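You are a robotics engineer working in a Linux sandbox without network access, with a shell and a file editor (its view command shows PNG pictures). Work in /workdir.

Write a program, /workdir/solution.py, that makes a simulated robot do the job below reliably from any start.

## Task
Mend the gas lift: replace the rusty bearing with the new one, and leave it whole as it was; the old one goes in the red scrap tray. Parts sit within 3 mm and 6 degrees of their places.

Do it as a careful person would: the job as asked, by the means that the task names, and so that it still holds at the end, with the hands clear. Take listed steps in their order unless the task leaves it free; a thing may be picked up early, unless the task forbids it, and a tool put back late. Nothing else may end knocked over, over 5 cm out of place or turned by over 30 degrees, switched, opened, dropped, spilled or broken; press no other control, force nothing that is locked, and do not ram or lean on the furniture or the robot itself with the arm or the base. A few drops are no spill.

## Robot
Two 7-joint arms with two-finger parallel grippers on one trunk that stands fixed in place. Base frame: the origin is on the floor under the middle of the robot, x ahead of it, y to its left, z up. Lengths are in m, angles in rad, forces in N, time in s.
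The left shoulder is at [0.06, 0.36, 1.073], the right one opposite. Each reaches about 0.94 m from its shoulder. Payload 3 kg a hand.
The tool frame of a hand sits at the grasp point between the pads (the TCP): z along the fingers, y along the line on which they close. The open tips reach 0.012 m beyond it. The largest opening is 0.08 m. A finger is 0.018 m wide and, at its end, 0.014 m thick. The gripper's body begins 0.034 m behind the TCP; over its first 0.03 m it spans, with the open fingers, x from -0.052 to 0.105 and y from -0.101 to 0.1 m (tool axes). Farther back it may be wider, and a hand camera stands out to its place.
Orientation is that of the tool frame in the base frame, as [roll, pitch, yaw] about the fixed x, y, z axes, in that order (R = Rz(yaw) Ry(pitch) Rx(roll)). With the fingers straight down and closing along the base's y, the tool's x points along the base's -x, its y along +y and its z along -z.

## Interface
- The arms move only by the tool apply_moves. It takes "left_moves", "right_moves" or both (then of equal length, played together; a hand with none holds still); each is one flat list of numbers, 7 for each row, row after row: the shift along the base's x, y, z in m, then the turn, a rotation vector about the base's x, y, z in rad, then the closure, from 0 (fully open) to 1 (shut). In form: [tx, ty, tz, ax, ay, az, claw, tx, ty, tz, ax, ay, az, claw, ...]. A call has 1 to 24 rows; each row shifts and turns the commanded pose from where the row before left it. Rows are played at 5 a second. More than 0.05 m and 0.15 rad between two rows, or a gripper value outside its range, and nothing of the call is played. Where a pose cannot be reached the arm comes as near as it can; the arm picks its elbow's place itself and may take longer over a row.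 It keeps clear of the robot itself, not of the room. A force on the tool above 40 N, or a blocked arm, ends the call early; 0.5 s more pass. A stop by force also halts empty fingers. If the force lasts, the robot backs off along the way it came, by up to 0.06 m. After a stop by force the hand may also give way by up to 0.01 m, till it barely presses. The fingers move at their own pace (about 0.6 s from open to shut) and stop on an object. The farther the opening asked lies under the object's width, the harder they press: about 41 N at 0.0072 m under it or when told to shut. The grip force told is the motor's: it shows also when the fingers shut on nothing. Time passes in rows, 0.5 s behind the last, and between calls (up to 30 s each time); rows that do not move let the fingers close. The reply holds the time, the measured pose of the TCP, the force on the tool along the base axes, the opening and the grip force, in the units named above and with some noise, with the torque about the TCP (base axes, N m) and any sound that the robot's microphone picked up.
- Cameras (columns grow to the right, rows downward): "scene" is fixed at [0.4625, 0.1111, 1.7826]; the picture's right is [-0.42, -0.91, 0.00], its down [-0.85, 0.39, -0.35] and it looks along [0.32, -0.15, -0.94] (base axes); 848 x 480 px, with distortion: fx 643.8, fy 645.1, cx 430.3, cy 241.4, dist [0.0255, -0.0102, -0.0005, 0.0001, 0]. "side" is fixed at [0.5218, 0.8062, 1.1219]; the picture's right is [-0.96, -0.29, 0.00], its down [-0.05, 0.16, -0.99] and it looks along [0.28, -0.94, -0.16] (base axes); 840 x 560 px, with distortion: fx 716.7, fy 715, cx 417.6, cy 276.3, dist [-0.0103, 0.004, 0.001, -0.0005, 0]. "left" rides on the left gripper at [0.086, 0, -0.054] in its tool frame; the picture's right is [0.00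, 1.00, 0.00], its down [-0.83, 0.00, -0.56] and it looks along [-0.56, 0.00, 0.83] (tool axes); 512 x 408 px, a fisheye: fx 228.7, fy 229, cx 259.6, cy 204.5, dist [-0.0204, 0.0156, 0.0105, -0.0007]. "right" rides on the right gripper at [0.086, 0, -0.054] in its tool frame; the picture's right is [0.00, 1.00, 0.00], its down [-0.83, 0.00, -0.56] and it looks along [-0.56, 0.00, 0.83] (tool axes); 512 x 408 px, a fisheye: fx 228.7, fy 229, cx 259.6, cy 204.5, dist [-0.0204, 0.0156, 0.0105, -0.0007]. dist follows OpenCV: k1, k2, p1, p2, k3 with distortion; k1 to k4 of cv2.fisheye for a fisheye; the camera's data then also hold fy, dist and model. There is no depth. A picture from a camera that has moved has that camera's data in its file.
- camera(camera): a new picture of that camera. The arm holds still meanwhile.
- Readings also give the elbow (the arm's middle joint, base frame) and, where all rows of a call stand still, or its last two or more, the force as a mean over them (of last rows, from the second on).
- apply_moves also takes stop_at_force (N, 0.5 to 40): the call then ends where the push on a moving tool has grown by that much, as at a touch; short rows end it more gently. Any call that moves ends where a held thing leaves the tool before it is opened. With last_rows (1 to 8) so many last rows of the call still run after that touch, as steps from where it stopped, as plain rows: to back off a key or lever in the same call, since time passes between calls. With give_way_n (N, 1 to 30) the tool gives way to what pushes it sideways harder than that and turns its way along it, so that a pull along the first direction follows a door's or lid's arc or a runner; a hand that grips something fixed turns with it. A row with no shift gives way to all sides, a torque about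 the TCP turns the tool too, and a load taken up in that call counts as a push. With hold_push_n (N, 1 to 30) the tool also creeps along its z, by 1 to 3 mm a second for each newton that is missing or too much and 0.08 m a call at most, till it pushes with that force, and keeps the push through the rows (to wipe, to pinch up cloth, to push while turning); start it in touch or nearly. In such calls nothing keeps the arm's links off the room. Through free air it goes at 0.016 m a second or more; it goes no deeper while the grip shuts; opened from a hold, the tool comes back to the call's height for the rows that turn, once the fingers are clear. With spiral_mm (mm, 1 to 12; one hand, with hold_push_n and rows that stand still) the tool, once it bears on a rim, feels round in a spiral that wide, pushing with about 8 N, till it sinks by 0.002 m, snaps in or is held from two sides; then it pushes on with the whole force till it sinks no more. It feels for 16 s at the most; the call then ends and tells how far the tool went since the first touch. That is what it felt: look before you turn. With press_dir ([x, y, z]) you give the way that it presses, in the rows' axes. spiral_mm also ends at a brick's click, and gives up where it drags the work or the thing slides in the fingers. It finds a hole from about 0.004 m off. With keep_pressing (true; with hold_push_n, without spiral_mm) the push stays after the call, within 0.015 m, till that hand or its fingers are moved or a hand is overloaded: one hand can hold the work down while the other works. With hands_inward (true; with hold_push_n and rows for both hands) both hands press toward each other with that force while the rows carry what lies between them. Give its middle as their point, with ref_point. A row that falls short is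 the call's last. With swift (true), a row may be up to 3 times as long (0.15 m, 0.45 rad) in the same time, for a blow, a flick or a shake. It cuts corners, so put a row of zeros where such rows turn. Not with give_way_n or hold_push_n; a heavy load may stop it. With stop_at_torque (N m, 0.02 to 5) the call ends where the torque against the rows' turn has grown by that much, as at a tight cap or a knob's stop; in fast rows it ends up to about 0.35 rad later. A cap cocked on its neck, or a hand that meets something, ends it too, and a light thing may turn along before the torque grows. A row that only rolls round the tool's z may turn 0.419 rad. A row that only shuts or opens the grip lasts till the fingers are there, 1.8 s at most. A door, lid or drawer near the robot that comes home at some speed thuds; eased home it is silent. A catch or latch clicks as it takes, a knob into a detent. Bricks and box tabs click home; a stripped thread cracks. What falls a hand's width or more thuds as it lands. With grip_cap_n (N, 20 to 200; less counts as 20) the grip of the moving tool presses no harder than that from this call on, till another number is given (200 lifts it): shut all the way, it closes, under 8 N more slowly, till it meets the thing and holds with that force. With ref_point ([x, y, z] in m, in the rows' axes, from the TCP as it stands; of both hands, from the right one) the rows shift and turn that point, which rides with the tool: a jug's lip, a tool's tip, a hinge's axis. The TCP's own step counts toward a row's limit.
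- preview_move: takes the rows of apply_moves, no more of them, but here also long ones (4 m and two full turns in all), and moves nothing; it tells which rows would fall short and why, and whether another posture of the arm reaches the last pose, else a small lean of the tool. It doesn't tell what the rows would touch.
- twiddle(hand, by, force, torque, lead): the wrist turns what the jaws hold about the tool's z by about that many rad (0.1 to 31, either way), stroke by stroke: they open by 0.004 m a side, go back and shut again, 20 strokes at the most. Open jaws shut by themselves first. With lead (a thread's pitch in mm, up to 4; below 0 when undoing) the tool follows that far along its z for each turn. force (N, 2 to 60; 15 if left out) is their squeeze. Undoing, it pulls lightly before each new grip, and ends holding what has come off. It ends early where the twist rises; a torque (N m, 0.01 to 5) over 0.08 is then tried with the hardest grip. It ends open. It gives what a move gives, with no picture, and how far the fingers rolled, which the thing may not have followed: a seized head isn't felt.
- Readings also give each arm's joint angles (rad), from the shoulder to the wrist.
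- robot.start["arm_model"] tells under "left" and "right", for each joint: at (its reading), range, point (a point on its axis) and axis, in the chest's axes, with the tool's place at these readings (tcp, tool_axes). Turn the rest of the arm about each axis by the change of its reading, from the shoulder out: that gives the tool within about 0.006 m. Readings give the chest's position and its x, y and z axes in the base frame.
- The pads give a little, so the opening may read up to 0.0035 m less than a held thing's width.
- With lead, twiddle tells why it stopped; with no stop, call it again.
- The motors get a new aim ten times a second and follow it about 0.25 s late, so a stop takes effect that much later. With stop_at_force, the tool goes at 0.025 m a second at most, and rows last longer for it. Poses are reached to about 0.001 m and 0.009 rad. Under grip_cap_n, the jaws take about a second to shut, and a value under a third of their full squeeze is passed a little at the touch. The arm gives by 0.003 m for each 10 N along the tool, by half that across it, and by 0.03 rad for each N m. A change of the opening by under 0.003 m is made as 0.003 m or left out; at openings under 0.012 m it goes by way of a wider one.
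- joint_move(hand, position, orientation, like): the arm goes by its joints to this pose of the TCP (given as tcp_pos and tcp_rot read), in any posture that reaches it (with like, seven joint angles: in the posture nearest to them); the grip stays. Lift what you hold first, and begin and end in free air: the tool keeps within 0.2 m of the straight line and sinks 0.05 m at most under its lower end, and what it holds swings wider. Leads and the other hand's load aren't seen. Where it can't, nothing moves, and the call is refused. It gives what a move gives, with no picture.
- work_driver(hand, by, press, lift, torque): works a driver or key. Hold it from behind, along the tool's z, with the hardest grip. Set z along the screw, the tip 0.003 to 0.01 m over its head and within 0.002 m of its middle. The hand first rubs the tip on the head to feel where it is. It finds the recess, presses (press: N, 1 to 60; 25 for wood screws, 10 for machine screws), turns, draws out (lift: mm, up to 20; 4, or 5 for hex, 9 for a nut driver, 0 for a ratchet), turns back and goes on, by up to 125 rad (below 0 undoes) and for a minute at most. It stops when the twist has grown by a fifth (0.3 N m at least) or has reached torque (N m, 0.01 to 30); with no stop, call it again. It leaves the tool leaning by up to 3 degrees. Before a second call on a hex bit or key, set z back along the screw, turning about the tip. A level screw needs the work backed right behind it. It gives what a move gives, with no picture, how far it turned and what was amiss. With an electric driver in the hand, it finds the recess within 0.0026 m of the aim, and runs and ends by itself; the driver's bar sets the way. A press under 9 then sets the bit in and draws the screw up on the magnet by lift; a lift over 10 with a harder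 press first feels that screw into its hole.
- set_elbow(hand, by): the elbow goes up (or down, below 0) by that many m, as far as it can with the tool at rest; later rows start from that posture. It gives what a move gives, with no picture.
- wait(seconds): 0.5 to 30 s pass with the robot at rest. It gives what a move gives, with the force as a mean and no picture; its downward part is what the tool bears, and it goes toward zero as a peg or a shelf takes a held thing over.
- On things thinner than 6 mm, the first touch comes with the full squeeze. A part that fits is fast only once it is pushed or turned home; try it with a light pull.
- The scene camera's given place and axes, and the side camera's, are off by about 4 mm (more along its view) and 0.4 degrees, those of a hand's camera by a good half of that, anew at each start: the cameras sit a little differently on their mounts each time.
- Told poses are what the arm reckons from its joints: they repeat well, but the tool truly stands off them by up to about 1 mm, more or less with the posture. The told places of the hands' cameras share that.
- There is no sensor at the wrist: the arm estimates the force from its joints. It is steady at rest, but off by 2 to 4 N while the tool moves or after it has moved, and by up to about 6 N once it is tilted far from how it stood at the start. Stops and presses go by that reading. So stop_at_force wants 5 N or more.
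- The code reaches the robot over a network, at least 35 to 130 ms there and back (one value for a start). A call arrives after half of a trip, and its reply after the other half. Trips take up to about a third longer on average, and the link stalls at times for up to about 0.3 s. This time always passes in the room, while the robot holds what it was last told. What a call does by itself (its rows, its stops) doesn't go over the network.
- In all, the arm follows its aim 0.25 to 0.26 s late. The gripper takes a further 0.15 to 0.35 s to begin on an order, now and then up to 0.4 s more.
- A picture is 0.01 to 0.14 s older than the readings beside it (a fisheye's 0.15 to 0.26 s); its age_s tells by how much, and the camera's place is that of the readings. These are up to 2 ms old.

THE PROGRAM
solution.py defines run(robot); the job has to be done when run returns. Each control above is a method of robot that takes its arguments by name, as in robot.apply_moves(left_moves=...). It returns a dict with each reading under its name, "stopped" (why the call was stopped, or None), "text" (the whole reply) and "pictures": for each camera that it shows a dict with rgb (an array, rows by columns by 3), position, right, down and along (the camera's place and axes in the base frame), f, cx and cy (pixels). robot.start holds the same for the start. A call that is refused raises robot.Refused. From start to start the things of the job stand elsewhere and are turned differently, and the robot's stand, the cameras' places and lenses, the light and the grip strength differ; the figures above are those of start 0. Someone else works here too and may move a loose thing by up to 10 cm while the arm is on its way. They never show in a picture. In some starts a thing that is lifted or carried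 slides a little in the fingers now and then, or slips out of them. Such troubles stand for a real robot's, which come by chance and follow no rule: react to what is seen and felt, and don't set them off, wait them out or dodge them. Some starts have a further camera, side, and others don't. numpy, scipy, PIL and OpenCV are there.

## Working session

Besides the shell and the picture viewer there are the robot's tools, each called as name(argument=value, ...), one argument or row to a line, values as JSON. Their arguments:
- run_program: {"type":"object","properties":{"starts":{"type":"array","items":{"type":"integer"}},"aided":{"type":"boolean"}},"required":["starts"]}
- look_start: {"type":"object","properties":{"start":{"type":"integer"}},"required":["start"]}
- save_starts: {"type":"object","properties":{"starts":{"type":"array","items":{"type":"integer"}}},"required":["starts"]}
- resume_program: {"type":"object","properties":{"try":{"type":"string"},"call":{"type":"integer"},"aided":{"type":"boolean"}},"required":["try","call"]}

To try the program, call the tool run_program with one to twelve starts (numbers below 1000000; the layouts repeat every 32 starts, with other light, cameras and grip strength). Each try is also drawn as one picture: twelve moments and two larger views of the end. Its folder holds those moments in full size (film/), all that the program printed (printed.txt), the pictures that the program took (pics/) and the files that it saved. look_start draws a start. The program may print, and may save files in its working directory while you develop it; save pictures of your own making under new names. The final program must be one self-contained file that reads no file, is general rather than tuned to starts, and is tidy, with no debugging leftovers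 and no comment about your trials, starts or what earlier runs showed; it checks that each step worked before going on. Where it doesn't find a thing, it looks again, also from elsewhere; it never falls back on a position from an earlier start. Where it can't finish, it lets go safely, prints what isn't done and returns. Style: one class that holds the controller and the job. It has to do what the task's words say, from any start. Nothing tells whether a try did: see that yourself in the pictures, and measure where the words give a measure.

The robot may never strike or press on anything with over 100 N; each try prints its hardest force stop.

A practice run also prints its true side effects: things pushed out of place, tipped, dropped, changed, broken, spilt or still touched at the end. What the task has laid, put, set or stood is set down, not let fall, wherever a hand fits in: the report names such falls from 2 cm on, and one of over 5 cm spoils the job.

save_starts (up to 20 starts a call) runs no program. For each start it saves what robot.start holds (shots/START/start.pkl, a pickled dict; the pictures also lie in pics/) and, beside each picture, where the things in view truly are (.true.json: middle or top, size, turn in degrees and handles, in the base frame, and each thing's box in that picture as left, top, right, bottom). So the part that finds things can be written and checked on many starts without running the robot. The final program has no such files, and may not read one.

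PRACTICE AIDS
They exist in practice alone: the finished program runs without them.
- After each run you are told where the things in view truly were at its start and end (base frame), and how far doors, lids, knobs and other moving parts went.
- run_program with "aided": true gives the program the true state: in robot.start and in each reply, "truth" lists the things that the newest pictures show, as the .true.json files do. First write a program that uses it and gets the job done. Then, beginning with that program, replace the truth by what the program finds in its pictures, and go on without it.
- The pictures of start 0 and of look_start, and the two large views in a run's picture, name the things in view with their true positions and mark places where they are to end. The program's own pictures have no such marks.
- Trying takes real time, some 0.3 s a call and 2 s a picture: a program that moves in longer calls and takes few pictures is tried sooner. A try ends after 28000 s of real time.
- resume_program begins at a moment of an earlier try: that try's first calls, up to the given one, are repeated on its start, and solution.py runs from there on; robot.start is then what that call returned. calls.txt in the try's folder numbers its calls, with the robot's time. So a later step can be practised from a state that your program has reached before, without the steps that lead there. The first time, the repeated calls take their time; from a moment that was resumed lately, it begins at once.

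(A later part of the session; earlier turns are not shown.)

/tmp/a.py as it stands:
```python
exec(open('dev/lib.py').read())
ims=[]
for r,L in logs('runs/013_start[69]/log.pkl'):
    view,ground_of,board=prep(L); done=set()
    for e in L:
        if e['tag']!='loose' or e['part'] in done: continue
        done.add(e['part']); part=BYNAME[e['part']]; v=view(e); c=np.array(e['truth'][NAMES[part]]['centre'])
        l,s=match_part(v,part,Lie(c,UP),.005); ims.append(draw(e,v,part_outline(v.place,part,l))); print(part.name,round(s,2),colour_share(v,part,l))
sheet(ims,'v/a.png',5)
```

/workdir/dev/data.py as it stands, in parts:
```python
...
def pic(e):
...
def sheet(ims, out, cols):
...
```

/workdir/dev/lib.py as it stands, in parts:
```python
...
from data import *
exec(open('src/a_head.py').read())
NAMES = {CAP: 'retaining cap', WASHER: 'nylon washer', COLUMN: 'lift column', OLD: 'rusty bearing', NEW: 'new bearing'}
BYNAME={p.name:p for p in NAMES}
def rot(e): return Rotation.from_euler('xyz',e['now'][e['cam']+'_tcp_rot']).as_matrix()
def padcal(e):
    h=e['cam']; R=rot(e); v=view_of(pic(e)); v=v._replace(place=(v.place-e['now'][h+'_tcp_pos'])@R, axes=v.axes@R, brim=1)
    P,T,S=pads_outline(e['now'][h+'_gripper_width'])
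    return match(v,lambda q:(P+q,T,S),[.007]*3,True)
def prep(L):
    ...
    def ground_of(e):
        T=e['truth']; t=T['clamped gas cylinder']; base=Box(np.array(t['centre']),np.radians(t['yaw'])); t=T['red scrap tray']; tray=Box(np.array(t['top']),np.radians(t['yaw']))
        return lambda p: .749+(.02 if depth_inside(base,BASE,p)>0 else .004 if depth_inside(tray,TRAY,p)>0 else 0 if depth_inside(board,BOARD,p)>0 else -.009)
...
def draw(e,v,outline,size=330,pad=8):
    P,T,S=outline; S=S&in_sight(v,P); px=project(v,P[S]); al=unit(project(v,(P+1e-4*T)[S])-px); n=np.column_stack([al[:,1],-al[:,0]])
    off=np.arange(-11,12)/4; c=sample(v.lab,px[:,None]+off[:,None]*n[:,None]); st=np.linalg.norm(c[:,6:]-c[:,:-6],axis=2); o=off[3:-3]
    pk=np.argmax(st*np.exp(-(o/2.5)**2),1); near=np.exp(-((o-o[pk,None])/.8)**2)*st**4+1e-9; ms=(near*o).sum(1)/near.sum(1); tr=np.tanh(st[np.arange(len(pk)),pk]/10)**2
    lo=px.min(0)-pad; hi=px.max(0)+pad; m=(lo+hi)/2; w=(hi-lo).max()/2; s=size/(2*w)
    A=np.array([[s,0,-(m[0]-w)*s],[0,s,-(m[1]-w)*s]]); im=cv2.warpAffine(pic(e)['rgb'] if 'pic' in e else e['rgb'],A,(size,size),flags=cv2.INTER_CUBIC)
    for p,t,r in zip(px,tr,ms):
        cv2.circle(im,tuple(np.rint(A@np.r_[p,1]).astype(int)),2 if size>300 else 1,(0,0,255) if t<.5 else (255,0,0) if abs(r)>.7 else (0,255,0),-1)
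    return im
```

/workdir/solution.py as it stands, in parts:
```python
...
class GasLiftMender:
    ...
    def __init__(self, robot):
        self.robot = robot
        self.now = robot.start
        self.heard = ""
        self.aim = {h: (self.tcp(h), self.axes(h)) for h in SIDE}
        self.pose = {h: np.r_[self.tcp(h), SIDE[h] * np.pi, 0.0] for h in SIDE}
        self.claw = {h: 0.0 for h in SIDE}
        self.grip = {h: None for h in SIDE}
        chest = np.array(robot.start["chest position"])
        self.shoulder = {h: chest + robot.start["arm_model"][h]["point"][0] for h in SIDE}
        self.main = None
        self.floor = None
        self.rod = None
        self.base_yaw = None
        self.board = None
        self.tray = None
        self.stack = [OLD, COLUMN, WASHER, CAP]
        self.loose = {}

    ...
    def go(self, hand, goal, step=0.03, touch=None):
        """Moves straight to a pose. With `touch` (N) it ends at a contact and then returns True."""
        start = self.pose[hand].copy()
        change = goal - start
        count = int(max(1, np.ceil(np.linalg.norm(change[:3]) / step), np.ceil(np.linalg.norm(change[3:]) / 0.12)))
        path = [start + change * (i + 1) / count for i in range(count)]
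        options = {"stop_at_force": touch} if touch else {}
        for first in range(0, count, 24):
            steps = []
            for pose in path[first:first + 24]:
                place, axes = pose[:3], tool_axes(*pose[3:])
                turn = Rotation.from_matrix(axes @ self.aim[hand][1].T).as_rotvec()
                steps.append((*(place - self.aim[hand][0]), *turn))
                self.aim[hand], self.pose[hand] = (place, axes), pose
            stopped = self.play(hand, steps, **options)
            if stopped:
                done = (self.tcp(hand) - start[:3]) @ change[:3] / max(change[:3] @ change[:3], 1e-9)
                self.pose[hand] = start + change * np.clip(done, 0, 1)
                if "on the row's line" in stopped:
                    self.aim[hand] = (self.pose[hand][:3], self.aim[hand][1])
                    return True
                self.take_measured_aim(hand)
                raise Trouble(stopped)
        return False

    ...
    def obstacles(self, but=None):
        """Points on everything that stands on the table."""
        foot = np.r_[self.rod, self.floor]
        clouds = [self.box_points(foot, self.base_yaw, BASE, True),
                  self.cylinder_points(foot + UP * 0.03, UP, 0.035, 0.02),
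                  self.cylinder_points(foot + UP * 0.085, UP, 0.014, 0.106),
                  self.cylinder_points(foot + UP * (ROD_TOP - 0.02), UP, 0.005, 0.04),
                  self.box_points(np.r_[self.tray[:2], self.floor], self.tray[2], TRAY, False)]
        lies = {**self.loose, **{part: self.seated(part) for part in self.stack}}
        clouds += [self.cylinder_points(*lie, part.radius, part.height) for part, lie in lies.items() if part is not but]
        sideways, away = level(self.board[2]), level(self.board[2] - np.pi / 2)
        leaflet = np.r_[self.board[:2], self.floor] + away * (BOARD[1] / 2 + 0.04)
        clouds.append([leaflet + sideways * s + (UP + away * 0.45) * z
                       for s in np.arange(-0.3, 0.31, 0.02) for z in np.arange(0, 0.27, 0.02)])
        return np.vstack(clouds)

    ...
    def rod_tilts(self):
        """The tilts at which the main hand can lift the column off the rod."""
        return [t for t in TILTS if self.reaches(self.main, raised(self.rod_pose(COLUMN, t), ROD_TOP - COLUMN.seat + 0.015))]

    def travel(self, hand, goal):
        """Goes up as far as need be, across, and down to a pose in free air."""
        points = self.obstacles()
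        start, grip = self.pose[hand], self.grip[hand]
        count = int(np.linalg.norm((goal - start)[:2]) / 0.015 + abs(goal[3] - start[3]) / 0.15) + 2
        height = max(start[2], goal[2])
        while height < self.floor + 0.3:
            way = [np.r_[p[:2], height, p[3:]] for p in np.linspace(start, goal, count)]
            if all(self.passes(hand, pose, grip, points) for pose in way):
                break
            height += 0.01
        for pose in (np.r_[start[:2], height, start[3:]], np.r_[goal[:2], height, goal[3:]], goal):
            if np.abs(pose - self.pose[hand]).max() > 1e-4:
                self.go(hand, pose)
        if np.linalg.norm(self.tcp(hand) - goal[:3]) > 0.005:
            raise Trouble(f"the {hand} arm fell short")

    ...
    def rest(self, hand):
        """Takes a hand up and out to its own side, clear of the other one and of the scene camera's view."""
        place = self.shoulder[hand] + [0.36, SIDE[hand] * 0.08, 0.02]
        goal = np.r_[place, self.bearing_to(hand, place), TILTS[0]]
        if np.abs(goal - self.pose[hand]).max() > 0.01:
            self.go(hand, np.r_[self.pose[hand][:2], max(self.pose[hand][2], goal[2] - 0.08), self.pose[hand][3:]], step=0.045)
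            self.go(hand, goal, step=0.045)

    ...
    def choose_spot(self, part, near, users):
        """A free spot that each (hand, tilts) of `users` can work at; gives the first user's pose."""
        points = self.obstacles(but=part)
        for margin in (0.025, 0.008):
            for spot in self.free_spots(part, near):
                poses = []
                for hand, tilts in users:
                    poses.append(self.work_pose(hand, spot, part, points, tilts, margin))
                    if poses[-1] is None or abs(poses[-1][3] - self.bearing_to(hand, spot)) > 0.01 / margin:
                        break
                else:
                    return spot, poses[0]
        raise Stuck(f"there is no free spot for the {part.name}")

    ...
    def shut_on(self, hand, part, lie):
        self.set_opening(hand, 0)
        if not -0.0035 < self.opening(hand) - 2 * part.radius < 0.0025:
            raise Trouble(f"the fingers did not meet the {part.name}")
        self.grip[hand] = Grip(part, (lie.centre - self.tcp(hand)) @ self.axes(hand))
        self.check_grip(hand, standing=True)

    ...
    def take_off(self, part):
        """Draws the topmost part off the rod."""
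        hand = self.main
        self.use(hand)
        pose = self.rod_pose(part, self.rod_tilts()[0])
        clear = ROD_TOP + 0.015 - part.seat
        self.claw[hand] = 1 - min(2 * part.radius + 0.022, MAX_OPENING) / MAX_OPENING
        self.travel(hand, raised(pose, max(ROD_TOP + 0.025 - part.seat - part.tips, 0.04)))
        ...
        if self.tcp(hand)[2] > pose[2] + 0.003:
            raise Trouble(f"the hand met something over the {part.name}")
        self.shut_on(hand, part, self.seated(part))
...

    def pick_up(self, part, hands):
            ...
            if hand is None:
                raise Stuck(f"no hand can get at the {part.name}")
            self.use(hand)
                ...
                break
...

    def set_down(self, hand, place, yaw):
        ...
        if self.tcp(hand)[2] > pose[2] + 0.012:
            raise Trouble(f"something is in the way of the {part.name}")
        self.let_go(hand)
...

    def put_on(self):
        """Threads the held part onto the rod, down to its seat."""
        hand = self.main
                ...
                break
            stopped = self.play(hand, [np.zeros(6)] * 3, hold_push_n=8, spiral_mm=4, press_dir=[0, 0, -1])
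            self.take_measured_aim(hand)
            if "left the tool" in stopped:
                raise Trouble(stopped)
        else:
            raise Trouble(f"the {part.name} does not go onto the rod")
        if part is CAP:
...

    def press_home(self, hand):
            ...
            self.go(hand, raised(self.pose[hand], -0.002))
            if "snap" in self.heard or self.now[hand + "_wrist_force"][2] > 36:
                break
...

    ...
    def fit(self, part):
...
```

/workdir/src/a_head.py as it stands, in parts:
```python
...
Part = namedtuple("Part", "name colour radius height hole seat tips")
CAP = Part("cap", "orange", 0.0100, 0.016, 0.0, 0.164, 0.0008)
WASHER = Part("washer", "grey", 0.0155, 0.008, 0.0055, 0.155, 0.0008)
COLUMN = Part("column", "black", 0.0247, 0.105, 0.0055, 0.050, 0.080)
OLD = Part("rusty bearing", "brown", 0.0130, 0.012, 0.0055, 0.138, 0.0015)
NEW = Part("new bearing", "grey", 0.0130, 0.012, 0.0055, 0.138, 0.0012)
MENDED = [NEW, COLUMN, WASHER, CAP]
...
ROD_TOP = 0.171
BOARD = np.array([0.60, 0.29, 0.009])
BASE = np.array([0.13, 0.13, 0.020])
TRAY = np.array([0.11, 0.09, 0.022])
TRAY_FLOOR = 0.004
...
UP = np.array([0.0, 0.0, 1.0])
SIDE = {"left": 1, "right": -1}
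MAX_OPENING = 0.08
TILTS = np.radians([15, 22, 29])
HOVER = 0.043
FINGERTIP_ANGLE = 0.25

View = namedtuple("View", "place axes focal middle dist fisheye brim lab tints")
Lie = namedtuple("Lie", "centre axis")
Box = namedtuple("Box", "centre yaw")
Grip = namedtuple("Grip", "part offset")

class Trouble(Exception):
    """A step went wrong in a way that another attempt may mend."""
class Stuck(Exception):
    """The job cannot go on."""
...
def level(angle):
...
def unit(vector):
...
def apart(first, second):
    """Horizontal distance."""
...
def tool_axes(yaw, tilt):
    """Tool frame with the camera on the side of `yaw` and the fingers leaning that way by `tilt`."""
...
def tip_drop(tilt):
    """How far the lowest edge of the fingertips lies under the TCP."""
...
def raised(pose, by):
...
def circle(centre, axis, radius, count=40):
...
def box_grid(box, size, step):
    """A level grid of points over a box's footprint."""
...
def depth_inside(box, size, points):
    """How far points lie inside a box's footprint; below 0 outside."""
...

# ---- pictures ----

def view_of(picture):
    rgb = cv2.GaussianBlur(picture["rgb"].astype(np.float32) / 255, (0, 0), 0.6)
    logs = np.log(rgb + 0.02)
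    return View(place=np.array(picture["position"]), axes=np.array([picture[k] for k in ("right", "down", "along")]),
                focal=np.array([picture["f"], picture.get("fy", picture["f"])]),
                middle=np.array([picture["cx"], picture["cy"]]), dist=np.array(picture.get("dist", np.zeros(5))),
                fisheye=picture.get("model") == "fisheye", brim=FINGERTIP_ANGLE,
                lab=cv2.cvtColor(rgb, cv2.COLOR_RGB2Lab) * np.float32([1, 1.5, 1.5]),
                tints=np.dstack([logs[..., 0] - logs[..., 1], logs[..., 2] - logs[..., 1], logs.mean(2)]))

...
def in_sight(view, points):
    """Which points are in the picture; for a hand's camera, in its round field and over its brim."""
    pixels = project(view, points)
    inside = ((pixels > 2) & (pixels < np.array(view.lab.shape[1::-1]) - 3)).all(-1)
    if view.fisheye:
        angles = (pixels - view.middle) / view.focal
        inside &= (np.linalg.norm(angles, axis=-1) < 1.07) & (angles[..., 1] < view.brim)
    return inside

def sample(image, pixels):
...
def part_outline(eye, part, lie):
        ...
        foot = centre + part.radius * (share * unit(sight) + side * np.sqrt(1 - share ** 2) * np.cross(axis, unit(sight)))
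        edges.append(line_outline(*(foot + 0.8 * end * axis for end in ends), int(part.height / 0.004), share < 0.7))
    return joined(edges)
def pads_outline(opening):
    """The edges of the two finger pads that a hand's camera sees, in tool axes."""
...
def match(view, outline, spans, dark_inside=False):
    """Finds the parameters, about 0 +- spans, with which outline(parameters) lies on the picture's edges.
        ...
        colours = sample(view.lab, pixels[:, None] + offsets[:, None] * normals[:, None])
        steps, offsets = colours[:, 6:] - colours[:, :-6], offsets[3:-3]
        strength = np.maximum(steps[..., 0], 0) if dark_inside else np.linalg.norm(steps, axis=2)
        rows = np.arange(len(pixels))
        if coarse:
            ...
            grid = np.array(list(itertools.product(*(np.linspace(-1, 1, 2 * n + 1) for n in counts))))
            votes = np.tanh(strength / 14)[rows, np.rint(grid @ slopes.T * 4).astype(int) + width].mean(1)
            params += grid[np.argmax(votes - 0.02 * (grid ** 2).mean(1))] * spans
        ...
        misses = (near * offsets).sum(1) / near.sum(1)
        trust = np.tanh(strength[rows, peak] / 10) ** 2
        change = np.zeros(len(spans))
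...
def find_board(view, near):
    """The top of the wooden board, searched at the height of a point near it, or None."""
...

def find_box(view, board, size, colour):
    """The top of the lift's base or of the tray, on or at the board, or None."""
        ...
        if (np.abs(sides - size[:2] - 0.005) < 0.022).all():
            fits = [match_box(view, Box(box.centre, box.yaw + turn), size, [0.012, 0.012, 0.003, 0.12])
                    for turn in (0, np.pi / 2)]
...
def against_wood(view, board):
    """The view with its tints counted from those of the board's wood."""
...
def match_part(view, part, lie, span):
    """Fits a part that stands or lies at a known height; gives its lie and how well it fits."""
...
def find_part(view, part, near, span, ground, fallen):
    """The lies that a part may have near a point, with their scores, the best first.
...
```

View /workdir/v/a.png

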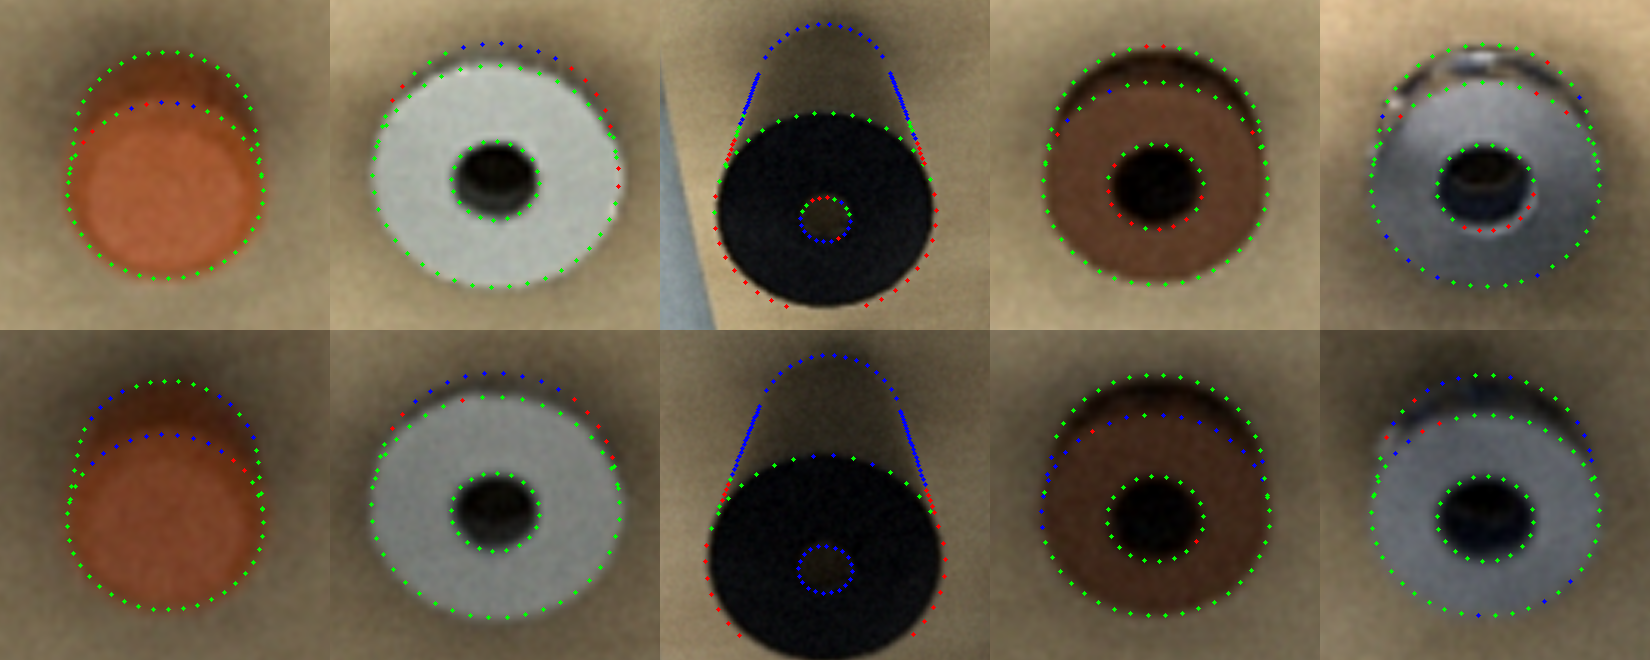

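```bash
cd /workdir; python3 - <<'E'
s=open('src/a_head.py').read()
s=s.replace("brim lab tints","brim light tints").replace("view.lab","view.light")
s=s.replace('''    rgb = cv2.GaussianBlur(picture["rgb"].astype(np.float32) / 255, (0, 0), 0.6)
    logs = np.log(rgb + 0.02)
''','''    light = cv2.GaussianBlur((picture["rgb"].astype(np.float32) / 255) ** 2.2, (0, 0), 0.6)
    logs = np.log(light ** (1 / 2.2) + 0.02)
''')
s=s.replace('''                lab=cv2.cvtColor(rgb, cv2.COLOR_RGB2Lab) * np.float32([1, 1.5, 1.5]),
''','''                light=light,
''')
s=s.replace('''        steps, offsets = colours[:, 6:] - colours[:, :-6], offsets[3:-3]
        strength = np.maximum(steps[..., 0], 0) if dark_inside else np.linalg.norm(steps, axis=2)
''','''        usual = cv2.blur(colours, (25, 1)) if coarse else colours.mean(1, keepdims=True)
        steps = (colours[:, 6:] - colours[:, :-6]) / (np.broadcast_to(usual, colours.shape)[:, 3:-3] + 0.008)
        strength = np.maximum(steps.sum(2), 0) if dark_inside else np.linalg.norm(steps, axis=2)
        offsets = offsets[3:-3]
''')
s=s.replace("np.tanh(strength / 14)","np.tanh(strength / 0.8)").replace("np.tanh(strength[rows, peak] / 10) ** 2","np.tanh(strength[rows, peak] / 0.4) ** 2")
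s=s.replace("int(part.height / 0.004), share < 0.7","min(int(part.height / 0.004), 8), share < 0.7")
open('src/a_head.py','w').write(s)
s=open('dev/lib.py').read()
s=s.replace("c=sample(v.lab,px[:,None]+off[:,None]*n[:,None]); st=np.linalg.norm(c[:,6:]-c[:,:-6],axis=2)","c=sample(v.light,px[:,None]+off[:,None]*n[:,None]); st=np.linalg.norm((c[:,6:]-c[:,:-6])/(c.mean(1,keepdims=True)+.008),axis=2)").replace("pk]/10)","pk]/.4)")
open('dev/lib.py','w').write(s)
E
cat > dev/t3.py <<'E'
exec(open('dev/lib.py').read())
E={}; PC=[]
for r,L in logs():
    view,ground_of,board=prep(L)
    for e in L:
        if e['tag']!='loose': continue
        PC.append(np.r_[padcal(e)[0]*1000,padcal(e)[1]])
        part=BYNAME[e['part']]; v=view(e); c=np.array(e['truth'][NAMES[part]]['centre']); R=rot(e); ax=unit(R[:,0]*[1,1,0])
        def ol(q):
            p=part._replace(radius=part.radius+q[2],hole=part.hole and part.hole+q[3]); 
            if part is CAP: return part_outline(v.place,p._replace(height=.0145),Lie(c+ax*q[0]+R[:,1]*q[1]-UP*.00075,UP))
            return part_outline(v.place,p,Lie(c+ax*q[0]+R[:,1]*q[1],UP))
        q,s=match(v,ol,[.005,.005,.001,.0005]); E.setdefault(part.name,[]).append(np.r_[q*1000,s])
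for k,v in E.items(): print(k,np.mean(v,0).round(2),np.std(v,0).round(2))
print(np.mean(PC,0))
E
python3 dev/t3.py; python3 /tmp/a.py
```

```text
cap [ 1.54 -0.2   0.38  0.    0.79] [0.77 0.82 0.1  0.   0.04]
washer [ 1.38 -0.53  0.03  0.13  0.79] [0.7  0.81 0.11 0.12 0.02]
column [ 1.47 -0.23 -0.09 -0.01  0.69] [0.82 0.96 0.26 0.09 0.05]
rusty bearing [ 1.25 -0.63  0.24  0.08  0.82] [0.65 0.65 0.14 0.12 0.09]
new bearing [ 1.62 -0.56 -0.02  0.13  0.69] [0.69 0.49 0.19 0.17 0.09]
[ 0.9234  0.0897 -0.45    0.9105]
cap 0.68 1.0
washer 0.77 1.0
column 0.58 1.0
rusty bearing 0.87 1.0
new bearing 0.65 1.0
cap 0.58 1.0
washer 0.78 1.0
column 0.47 1.0
rusty bearing 0.82 1.0
new bearing 0.66 1.0
```

```bash
cd /workdir; sed -i 's/CAP = Part("cap", "orange", 0.0100/CAP = Part("cap", "orange", 0.0103/' src/a_head.py; python3 dev/t2.py | cut -c1-200; cat > dev/t4.py <<'E'
exec(open('dev/lib.py').read())
E={}; A={}; ims=[]
for r,L in logs():
    view,ground_of,board=prep(L); rod=np.array(L[-1]['truth']['clamped gas cylinder']['centre'][:2]); row=[]; first=None
    for e in L:
        if e['tag']!='stack': continue
        v=view(e); R=rot(e); ax=unit(R[:,0]*[1,1,0]); part=BYNAME[e['stack'][-1]]
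        seated=lambda p:Lie(np.r_[rod,.749+p.seat+p.height/2],UP)
        l,s=match_part(v,part,seated(part),.005); d=l.centre-seated(part).centre; d=np.array([d@ax,d@R[:,1]])*1000
        if first is None:
            first=np.mean([[ (lambda k:[k@ax,k@R[:,1]])(match_part(v,p,seated(p),.005)[0].centre-seated(p).centre)] for p in (CAP,WASHER,COLUMN)],0)[0]*1000
        E.setdefault(part.name,[]).append(np.r_[d-first,s]); row.append('%s %.1f,%.1f'%(part.name[:3],*d))
        if r.endswith('t9'): ims.append(draw(e,v,part_outline(v.place,part,l)))
        nxt={OLD:[COLUMN,NEW],NEW:[COLUMN,OLD],COLUMN:[WASHER,CAP],WASHER:[CAP],CAP:[]}[part]
        for p in nxt: A.setdefault(p.name+' over '+part.name,[]).append(match_part(v,p,seated(p),.005)[1])
    print(r,first.round(1),' | '.join(row))
for k,v in E.items(): print(k,np.mean(v,0).round(2),np.std(v,0).round(2),np.min(v,0)[2].round(2))
for k,v in A.items(): print(k,np.max(v).round(2))
sheet(ims,'v/a.png',4)
E
python3 dev/t4.py
```

```text
012_start2 overview new bearing [0.   0.44 0.   0.11] [ 0.683 -0.102  0.755] [(0.44446054319018924, Lie(centre=array([1.0572, 0.2318, 0.746 ]), axis=array([0., 0., 1.])))]
012_start2 loose column [0.64 0.51 0.   0.08] [0.819 0.173 0.801] [(0.5062864307133694, Lie(centre=array([0.7791, 0.1965, 0.7737]), axis=array([-0.1266,  0.992 ,  0.    ])))]
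013_start4 recover rusty bearing [0.63 0.49 0.47 0.32] [0.74  0.117 0.755] [(0.49019479329944504, Lie(centre=array([0.6752, 0.4044, 0.755 ]), axis=array([0., 0., 1.])))]
013_start5 overview new bearing [0.   0.32 0.   0.12] [ 0.65  -0.061  0.755] [(0.32053530452667967, Lie(centre=array([ 0.5266, -0.3178,  0.746 ]), axis=array([0., 0., 1.])))]
013_start6 survey new bearing [0.58 0.44 0.   0.18] [ 0.718 -0.172  0.755] [(0.4373518111691744, Lie(centre=array([ 1.0581, -0.0036,  0.746 ]), axis=array([0., 0., 1.])))]
013_start6 overview new bearing [0.   0.35 0.   0.11] [ 0.718 -0.172  0.755] [(0.3477389871447569, Lie(centre=array([ 0.5709, -0.3638,  0.746 ]), axis=array([0., 0., 1.])))]
013_start6 loose column [0.53 0.55 0.   0.1 ] [0.852 0.286 0.801] [(0.5508019237096567, Lie(centre=array([0.8077, 0.2769, 0.7737]), axis=array([-0.4636, -0.886 ,  0.    ])))]
013_start6 loose new bearing [0.57 0.44 0.35 1.27] [ 0.712 -0.01   0.755] [(0.44150988202275887, Lie(centre=array([ 0.8274, -0.1046,  0.766 ]), axis=array([ 0.9566, -0.2914,  0.    ])))]
013_start8 survey new bearing [0.56 0.46 0.   0.18] [ 0.678 -0.108  0.755] [(0.46140306100132966, Lie(centre=array([1.0078, 0.0495, 0.746 ]), axis=array([0., 0., 1.])))]
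013_start8 overview new bearing [0.   0.42 0.   0.11] [ 0.678 -0.108  0.755] [(0.4240277061289384, Lie(centre=array([1.042 , 0.2011, 0.746 ]), axis=array([0., 0., 1.])))]
013_start9 loose column [0.43 0.15 0.   0.09] [0.822 0.289 0.801] [(0.15455306999613244, Lie(centre=array([0.7954, 0.2973, 0.7737]), axis=array([ 0.1725, -0.985 ,  0.    ])))]
('survey', 'new bearing') 10 good min/med 0.56 0.72 bad max 0.46 wrong pose med/max 0.0 0.0 margin 0.56 t 0.2
('overview', 'new bearing') 10 good min/med 0.0 0.65 bad max 0.44 wrong pose med/max 0.0 0.0 margin 0.0 t 0.1
('loose', 'cap') 19 good min/med 0.63 0.77 bad max 0.0 wrong pose med/max 0.59 0.64 margin 0.12 t 0.3
('loose', 'washer') 19 good min/med 0.7 0.76 bad max 0.2 wrong pose med/max 0.3 0.34 margin 0.36 t 1.3
('loose', 'column') 19 good min/med 0.43 0.64 bad max 0.55 wrong pose med/max 0.0 0.0 margin 0.43 t 0.3
('loose', 'rusty bearing') 25 good min/med 0.55 0.75 bad max 0.12 wrong pose med/max 0.36 0.41 margin 0.18 t 0.6
('loose', 'new bearing') 11 good min/med 0.56 0.63 bad max 0.44 wrong pose med/max 0.32 0.38 margin 0.2 t 1.6
('recover', 'rusty bearing') 2 good min/med 0.63 0.67 bad max 0.49 wrong pose med/max 0.44 0.47 margin 0.16 t 0.3
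012_start1 [ 0.9 -1.3] cap 0.9,-1.3 | was 1.4,-0.7 | col 0.8,-0.8 | rus 1.6,-1.6 | new 0.8,-1.9 | col 2.0,-1.8 | was 1.3,-1.0 | cap 1.7,-1.9
012_start2 [ 2.2 -1.7] cap 2.1,-1.6 | was 2.3,0.7 | col 1.7,-1.0 | rus 2.1,-0.8 | new 0.3,-2.2 | col 0.6,-1.0 | was 1.4,-1.1 | cap 1.1,-0.5
013_start10 [ 0.9 -0.6] cap 0.9,-0.5 | was 1.1,0.3 | col 0.7,-0.1 | rus 0.3,-0.5 | new 0.7,-0.4 | col 1.0,0.5 | was 0.7,-0.4
013_start3 [2.4 0.5] cap 2.5,0.6 | was 2.5,-0.0 | col 2.0,0.4 | rus 2.5,-0.4 | new 1.9,-0.3 | col 2.8,-0.9 | was 1.9,-0.4 | cap 2.7,-0.0
013_start4 [2.1 0.4] cap 2.1,0.5 | was 1.8,-1.5 | col 0.7,-0.2 | rus 1.8,-0.7
013_start5 [ 1.7 -0.4] cap 1.7,-0.2 | was 2.2,-0.6 | col 1.5,-2.9 | rus 1.7,-1.5 | new 0.4,-1.1 | col 2.5,-1.1 | was 2.4,-1.5
013_start6 [1.8 0.2] cap 1.8,0.3 | was 1.7,0.7 | col 1.9,0.2 | rus 2.1,1.5 | new 1.6,1.9 | col 2.0,-0.1 | was 1.7,1.0 | cap 2.1,0.7
013_start7 [1.9 0.6] cap 2.0,0.6 | was 1.2,-0.5 | col 0.5,-0.2 | rus 2.4,-1.5 | new 0.7,-0.3 | col 0.9,-0.7 | was 1.4,-0.9 | cap 1.8,-0.7
013_start8 [ 1.7 -0.9] cap 1.7,-0.7 | was 1.9,0.6 | col 1.6,-0.8 | rus 1.9,-0.6 | new 1.8,-1.4 | col 1.5,-1.0 | was 1.7,-1.0 | cap 1.8,-0.7
013_start9 [ 1.2 -0.4] cap 1.5,-0.2 | was 1.9,-1.7 | col 2.0,0.3 | rus 1.6,-1.2 | new -0.2,-0.5 | col 1.6,0.3 | was 1.8,0.6 | cap 2.1,-0.4
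cap [0.09 0.03 0.6 ] [0.4  0.49 0.02] 0.55
washer [0.04 0.01 0.71] [0.44 1.09 0.04] 0.61
column [-0.16 -0.17  0.56] [0.75 0.87 0.05] 0.44
rusty bearing [ 0.12 -0.37  0.48] [0.38 0.99 0.05] 0.39
new bearing [-0.72 -0.26  0.5 ] [0.68 0.75 0.06] 0.37
cap over washer 0.0
washer over column 0.0
cap over column 0.0
column over rusty bearing 0.03
new bearing over rusty bearing 0.2
column over new bearing 0.04
rusty bearing over new bearing 0.0
```

View /workdir/v/a.png

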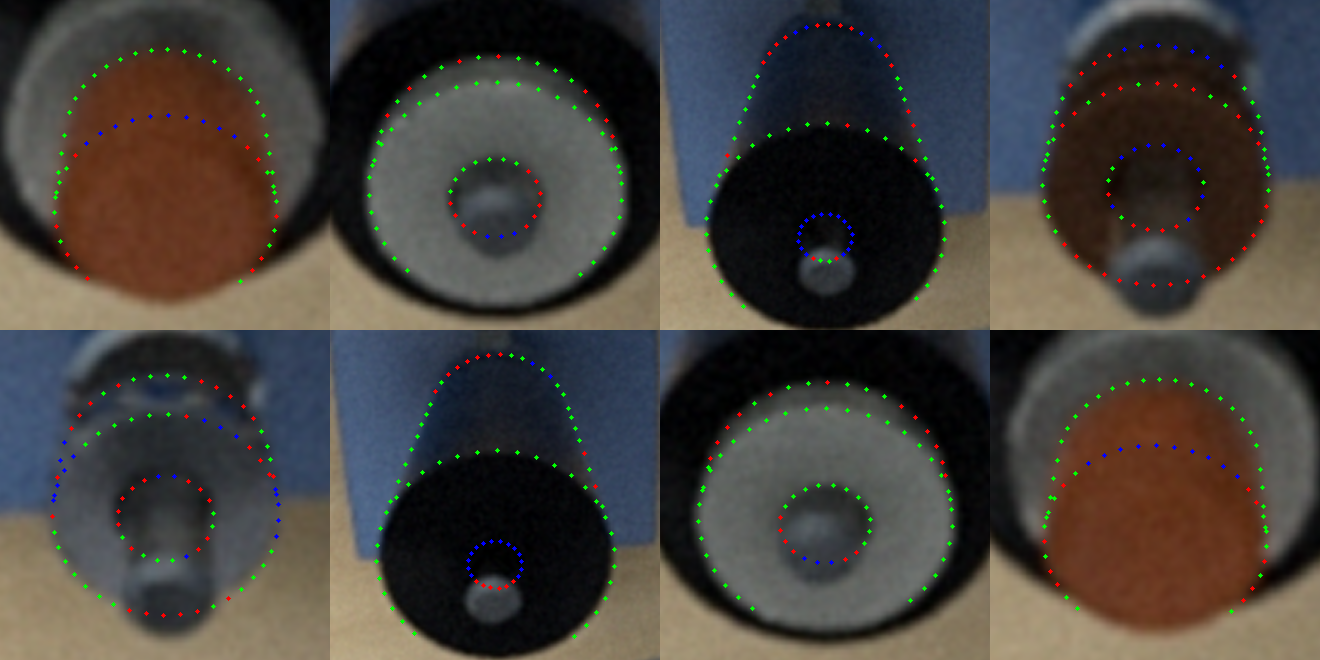

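```bash
cd /workdir; python3 - <<'E'
s=open('src/a_head.py').read()
s=s.replace("fisheye brim light","fisheye opening light")
s=s.replace("def view_of(picture):","def view_of(picture, opening=np.inf):")
s=s.replace('''brim=FINGERTIP_ANGLE,
                light=light,''','''opening=opening, light=light,''')
s=s.replace("FINGERTIP_ANGLE = 0.25\n","")
s=s.replace('''in its round field and over its brim."""''','''in its round field and not behind the hand."""''')
s=s.replace('''        angles = (pixels - view.middle) / view.focal
        inside &= (np.linalg.norm(angles, axis=-1) < 1.07) & (angles[..., 1] < view.brim)
''','''        right, down = np.moveaxis((pixels - view.middle) / view.focal, -1, 0)
        inside &= (np.hypot(right, down) < 1.07) & (down < np.where(abs(right) < 4.4 * view.opening - 0.04, 0.6, 0.24))
''')
s=s.replace('''Grip = namedtuple("Grip", "part offset")''','''Grip = namedtuple("Grip", "part centre axis")''')
s=s.replace("[0.012, 0.012, 0.003, 0.12]","[0.012, 0.012, height_doubt, 0.12]").replace("def find_box(view, board, size, colour):","def find_box(view, board, size, colour, height_doubt=0.003):")
s=s.replace('''

# ---- pictures ----
''','''

def box_points(top, size, solid):
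    """Points on the upper half of a box, or of its walls alone."""
    grid = box_grid(top, size, 0.008)
    points = grid.reshape(-1, 3) if solid else np.vstack([grid[0], grid[-1], grid[:, 0], grid[:, -1]])
    return np.vstack([points, points - UP * size[2] / 2])


def cylinder_points(centre, axis, radius, height):
    ring = np.vstack([circle(centre, axis, radius, 16), centre])
    return np.vstack([ring + axis * along for along in np.linspace(-height / 2, height / 2, int(height / 0.01) + 2)])


def distance_to_part(points, part, lie):
    along = (points - lie.centre) @ lie.axis
    across = np.linalg.norm(points - lie.centre - np.outer(along, lie.axis), axis=1)
    return np.hypot(np.maximum(across - part.radius, 0), np.maximum(abs(along) - part.height / 2, 0)).min()


# ---- pictures ----
''')
open('src/a_head.py','w').write(s)
s=open('dev/lib.py').read()
s=s.replace(", brim=1)",")").replace("        v=view_of(pic(e))\n","        v=view_of(pic(e),e['now'].get(e['cam']+'_gripper_width',np.inf))\n")
open('dev/lib.py','w').write(s)
E
cat > src/b_job.py <<'E'

class GasLiftMender:
    """The controller and the job. Poses are arrays of [x, y, z, yaw, tilt]; see tool_axes."""

    def __init__(self, robot):
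        self.robot = robot
        self.now = robot.start
        self.heard = ""
        self.chest = np.array(robot.start["chest position"])
        self.shoulder = {hand: self.chest + robot.start["arm_model"][hand]["point"][0] for hand in SIDE}
        self.aim = {hand: (self.tcp(hand), self.axes(hand)) for hand in SIDE}
        self.pose = {hand: self.measured_pose(hand) for hand in SIDE}
        self.claw = dict.fromkeys(SIDE, 0.0)
        self.grip = dict.fromkeys(SIDE)
        self.camera_error = {}
        self.main = self.board = self.base = self.tray = None
        self.stack = [OLD, COLUMN, WASHER, CAP]
        self.cap_fast = False
        self.loose = {}
        self.lost = {}
        self.put_yaw = {}

    # ---- arms ----

    def tcp(self, hand):
        return np.array(self.now[hand + "_tcp_pos"])

    def axes(self, hand):
        return Rotation.from_euler("xyz", self.now[hand + "_tcp_rot"]).as_matrix()

    def opening(self, hand):
        return self.now[hand + "_gripper_width"]

    def measured_pose(self, hand):
        x, y, z = self.axes(hand)[:, 0]
        yaw = (SIDE[hand] * np.arctan2(y, x) + np.pi / 2) % (2 * np.pi) - np.pi / 2
        return np.r_[self.tcp(hand), SIDE[hand] * yaw, np.arcsin(z)]

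    def note(self, reply):
        self.now = reply
        self.heard += " ".join(line for line in reply["text"].splitlines() if line.startswith("heard"))

    def pause(self, seconds):
        self.note(self.robot.wait(seconds=seconds))

    def play(self, hand, steps, **options):
        rows = [float(value) for step in steps for value in (*step, self.claw[hand])]
        self.note(self.robot.apply_moves(**{hand + "_moves": rows}, **options))
        return self.now["stopped"] or ""

    def go(self, hand, goal, step=0.03, touch=None):
        """Moves straight to a pose. With `touch` (N) it ends at a contact and then returns True."""
        start = self.pose[hand]
        change = goal - start
        count = int(max(1, np.ceil(np.linalg.norm(change[:3]) / step), np.ceil(np.linalg.norm(change[3:]) / 0.12)))
        path = np.linspace(start, goal, count + 1)[1:]
        options = {"stop_at_force": touch} if touch else {}
        for first in range(0, count, 24):
            steps, aim = [], self.aim[hand]
            for pose in path[first:first + 24]:
                place, axes = pose[:3], tool_axes(*pose[3:])
                steps.append((*(place - aim[0]), *Rotation.from_matrix(axes @ aim[1].T).as_rotvec()))
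                aim = place, axes
            stopped = self.play(hand, steps, **options)
            self.aim[hand], self.pose[hand] = aim, pose
            if stopped:
                passed = np.linspace(start, pose, 400)
                misses = [np.linalg.norm(p[:3] - self.tcp(hand)) + 0.1 * np.linalg.norm(tool_axes(*p[3:]) - self.axes(hand))
                          for p in passed]
                self.pose[hand] = passed[np.argmin(misses)]
                if "on the row's line" in stopped:
                    self.aim[hand] = (self.pose[hand][:3], aim[1])
                    return True
                self.take_measured_aim(hand)
                raise Trouble(stopped)
            self.check_hold(hand)
        return False

    def take_measured_aim(self, hand):
        self.aim[hand] = (self.tcp(hand), self.axes(hand))
        self.pose[hand] = np.r_[self.tcp(hand), self.pose[hand][3:]]

    def ask_opening(self, hand, width):
        self.claw[hand] = float(np.clip(1 - width / MAX_OPENING, 0, 1))

    def set_opening(self, hand, width):
        self.ask_opening(hand, width)
        if self.play(hand, [np.zeros(6)] * 2):
            self.take_measured_aim(hand)

    def fits_fingers(self, hand, part):
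        return -0.004 < self.opening(hand) - 2 * part.radius < 0.0025

    def check_hold(self, hand):
        if self.grip[hand] and not self.fits_fingers(hand, self.grip[hand].part):
            raise Trouble(f"the {self.grip[hand].part.name} has left the fingers")

    # ---- what stands where ----

    def floor(self):
        return self.board.centre[2]

    def rod(self, height):
        """The point of the rod's axis at a height over the board."""
        return np.r_[self.base.centre[:2], self.floor() + height]

    def seated(self, part):
        return Lie(self.rod(part.seat + part.height / 2), UP)

    def ground(self, point):
        """The height of what a loose part would rest on at a point."""
        for box, size, height in ((self.base, BASE, BASE[2]), (self.tray, TRAY, TRAY_FLOOR), (self.board, BOARD, 0)):
            if depth_inside(box, size, point) > 0:
                return self.floor() + height
        return self.floor() - BOARD[2]

    def away(self):
        """The direction across the board from the robot to the leaflet behind it."""
        across = level(self.board.yaw + np.pi / 2)
        return across * np.sign(across @ (self.board.centre - self.chest))

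    def obstacles(self, but=None):
        """Points on everything that stands on the table."""
        clouds = [box_points(self.base, BASE, True), box_points(self.tray, TRAY, False),
                  cylinder_points(self.rod(0.030), UP, 0.035, 0.020),
                  cylinder_points(self.rod(0.085), UP, 0.014, 0.106),
                  cylinder_points(self.rod(ROD_TOP - 0.02), UP, 0.005, 0.040)]
        lies = {**self.loose, **{part: self.seated(part) for part in self.stack}}
        clouds += [cylinder_points(*lie, part.radius, part.height) for part, lie in lies.items() if part is not but]
        foot = self.board.centre + self.away() * (BOARD[1] / 2 + 0.04)
        clouds.append([foot + level(self.board.yaw) * along + (UP + 0.45 * self.away()) * height
                       for along in np.arange(-0.3, 0.31, 0.02) for height in np.arange(0, 0.27, 0.02)])
        return np.vstack(clouds)

    # ---- reach and clearance ----

    def heading(self, hand, place):
        offset = place[:2] - self.shoulder[hand][:2]
        return np.arctan2(offset[1], offset[0])

    def wrist(self, hand, pose):
        along = tool_axes(*pose[3:])[:, 2]
        behind = pose[:3] - 0.207 * along
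        inward = self.shoulder[hand] - behind
        return behind + 0.088 * unit(inward - (inward @ along) * along)

    def reaches(self, hand, pose):
        return np.linalg.norm(self.wrist(hand, pose) - self.shoulder[hand]) < 0.70

    def clearance(self, hand, pose, width, points):
        """The least distance from the points to the fingers, the hand and the wrist."""
        local = (points - pose[:3]) @ tool_axes(*pose[3:])
        local[:, 1] = abs(local[:, 1])
        half = width / 2
        boxes = [([-0.009, half, -0.008], [0.009, half + 0.015, 0.012]),
                 ([-0.011, half, -0.036], [0.011, half + 0.027, -0.008]),
                 ([-0.030, -1, -0.125], [0.030, 0.103, -0.034]),
                 ([-0.052, -1, -0.085], [0.105, 0.022, -0.034]),
                 ([-0.055, -1, -0.300], [0.055, 0.055, -0.100])]
        gaps = [np.linalg.norm(local - np.clip(local, low, high), axis=1).min() for low, high in boxes]
        wrist = self.wrist(hand, pose)
        gaps.append(np.hypot(np.maximum(apart(points, wrist) - 0.06, 0), np.minimum(points[:, 2] - wrist[2], 0)).min() - 0.07)
        return min(gaps)

    def yaws(self, hand, place):
        """The hand's yaws for work at a place, the most natural first."""
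        return self.heading(hand, place) + SIDE[hand] * np.radians(np.r_[0, 15, -15, 30:271:15])

    def work_pose(self, hand, place, part, points, tilts, margin, first_yaws=()):
        """A clear pose in which the hand holds a part that stands at a place, or None."""
        for yaw, tilt in itertools.product([*first_yaws, *self.yaws(hand, place)], tilts):
            pose = np.r_[place + UP * (part.tips + tip_drop(tilt)), yaw, tilt]
            if (self.reaches(hand, raised(pose, 0.02))
                    and self.clearance(hand, pose, 2 * part.radius + 0.016, points) > margin):
                return pose
        return None

    def rod_pose(self, part, tilt):
        place = self.rod(part.seat + part.tips + tip_drop(tilt))
        return np.r_[place, self.heading(self.main, place), tilt]

    def rod_tilts(self):
        """The tilts at which the main hand can lift the column off the rod."""
        tilts = [tilt for tilt in TILTS
                 if self.reaches(self.main, raised(self.rod_pose(COLUMN, tilt), ROD_TOP - COLUMN.seat + 0.015))]
        if not tilts:
            raise Stuck("the lift is out of reach")
        return tilts

    def carried(self, hand, pose):
        """How the held part would lie with the hand at a pose."""
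        axes = tool_axes(*pose[3:])
        return Lie(pose[:3] + axes @ self.grip[hand].centre, axes @ self.grip[hand].axis)

    def passes(self, hand, pose, points):
        grip = self.grip[hand]
        if grip and distance_to_part(points, grip.part, self.carried(hand, pose)) < 0.015:
            return False
        widths = {self.opening(hand), self.opening(hand) if grip else MAX_OPENING * (1 - self.claw[hand])}
        return all(self.clearance(hand, pose, width, points) > 0.012 for width in widths)

    def travel(self, hand, goal):
        """Goes up as far as need be, across, and down to a pose in free air."""
        points = self.obstacles()
        start = self.pose[hand]
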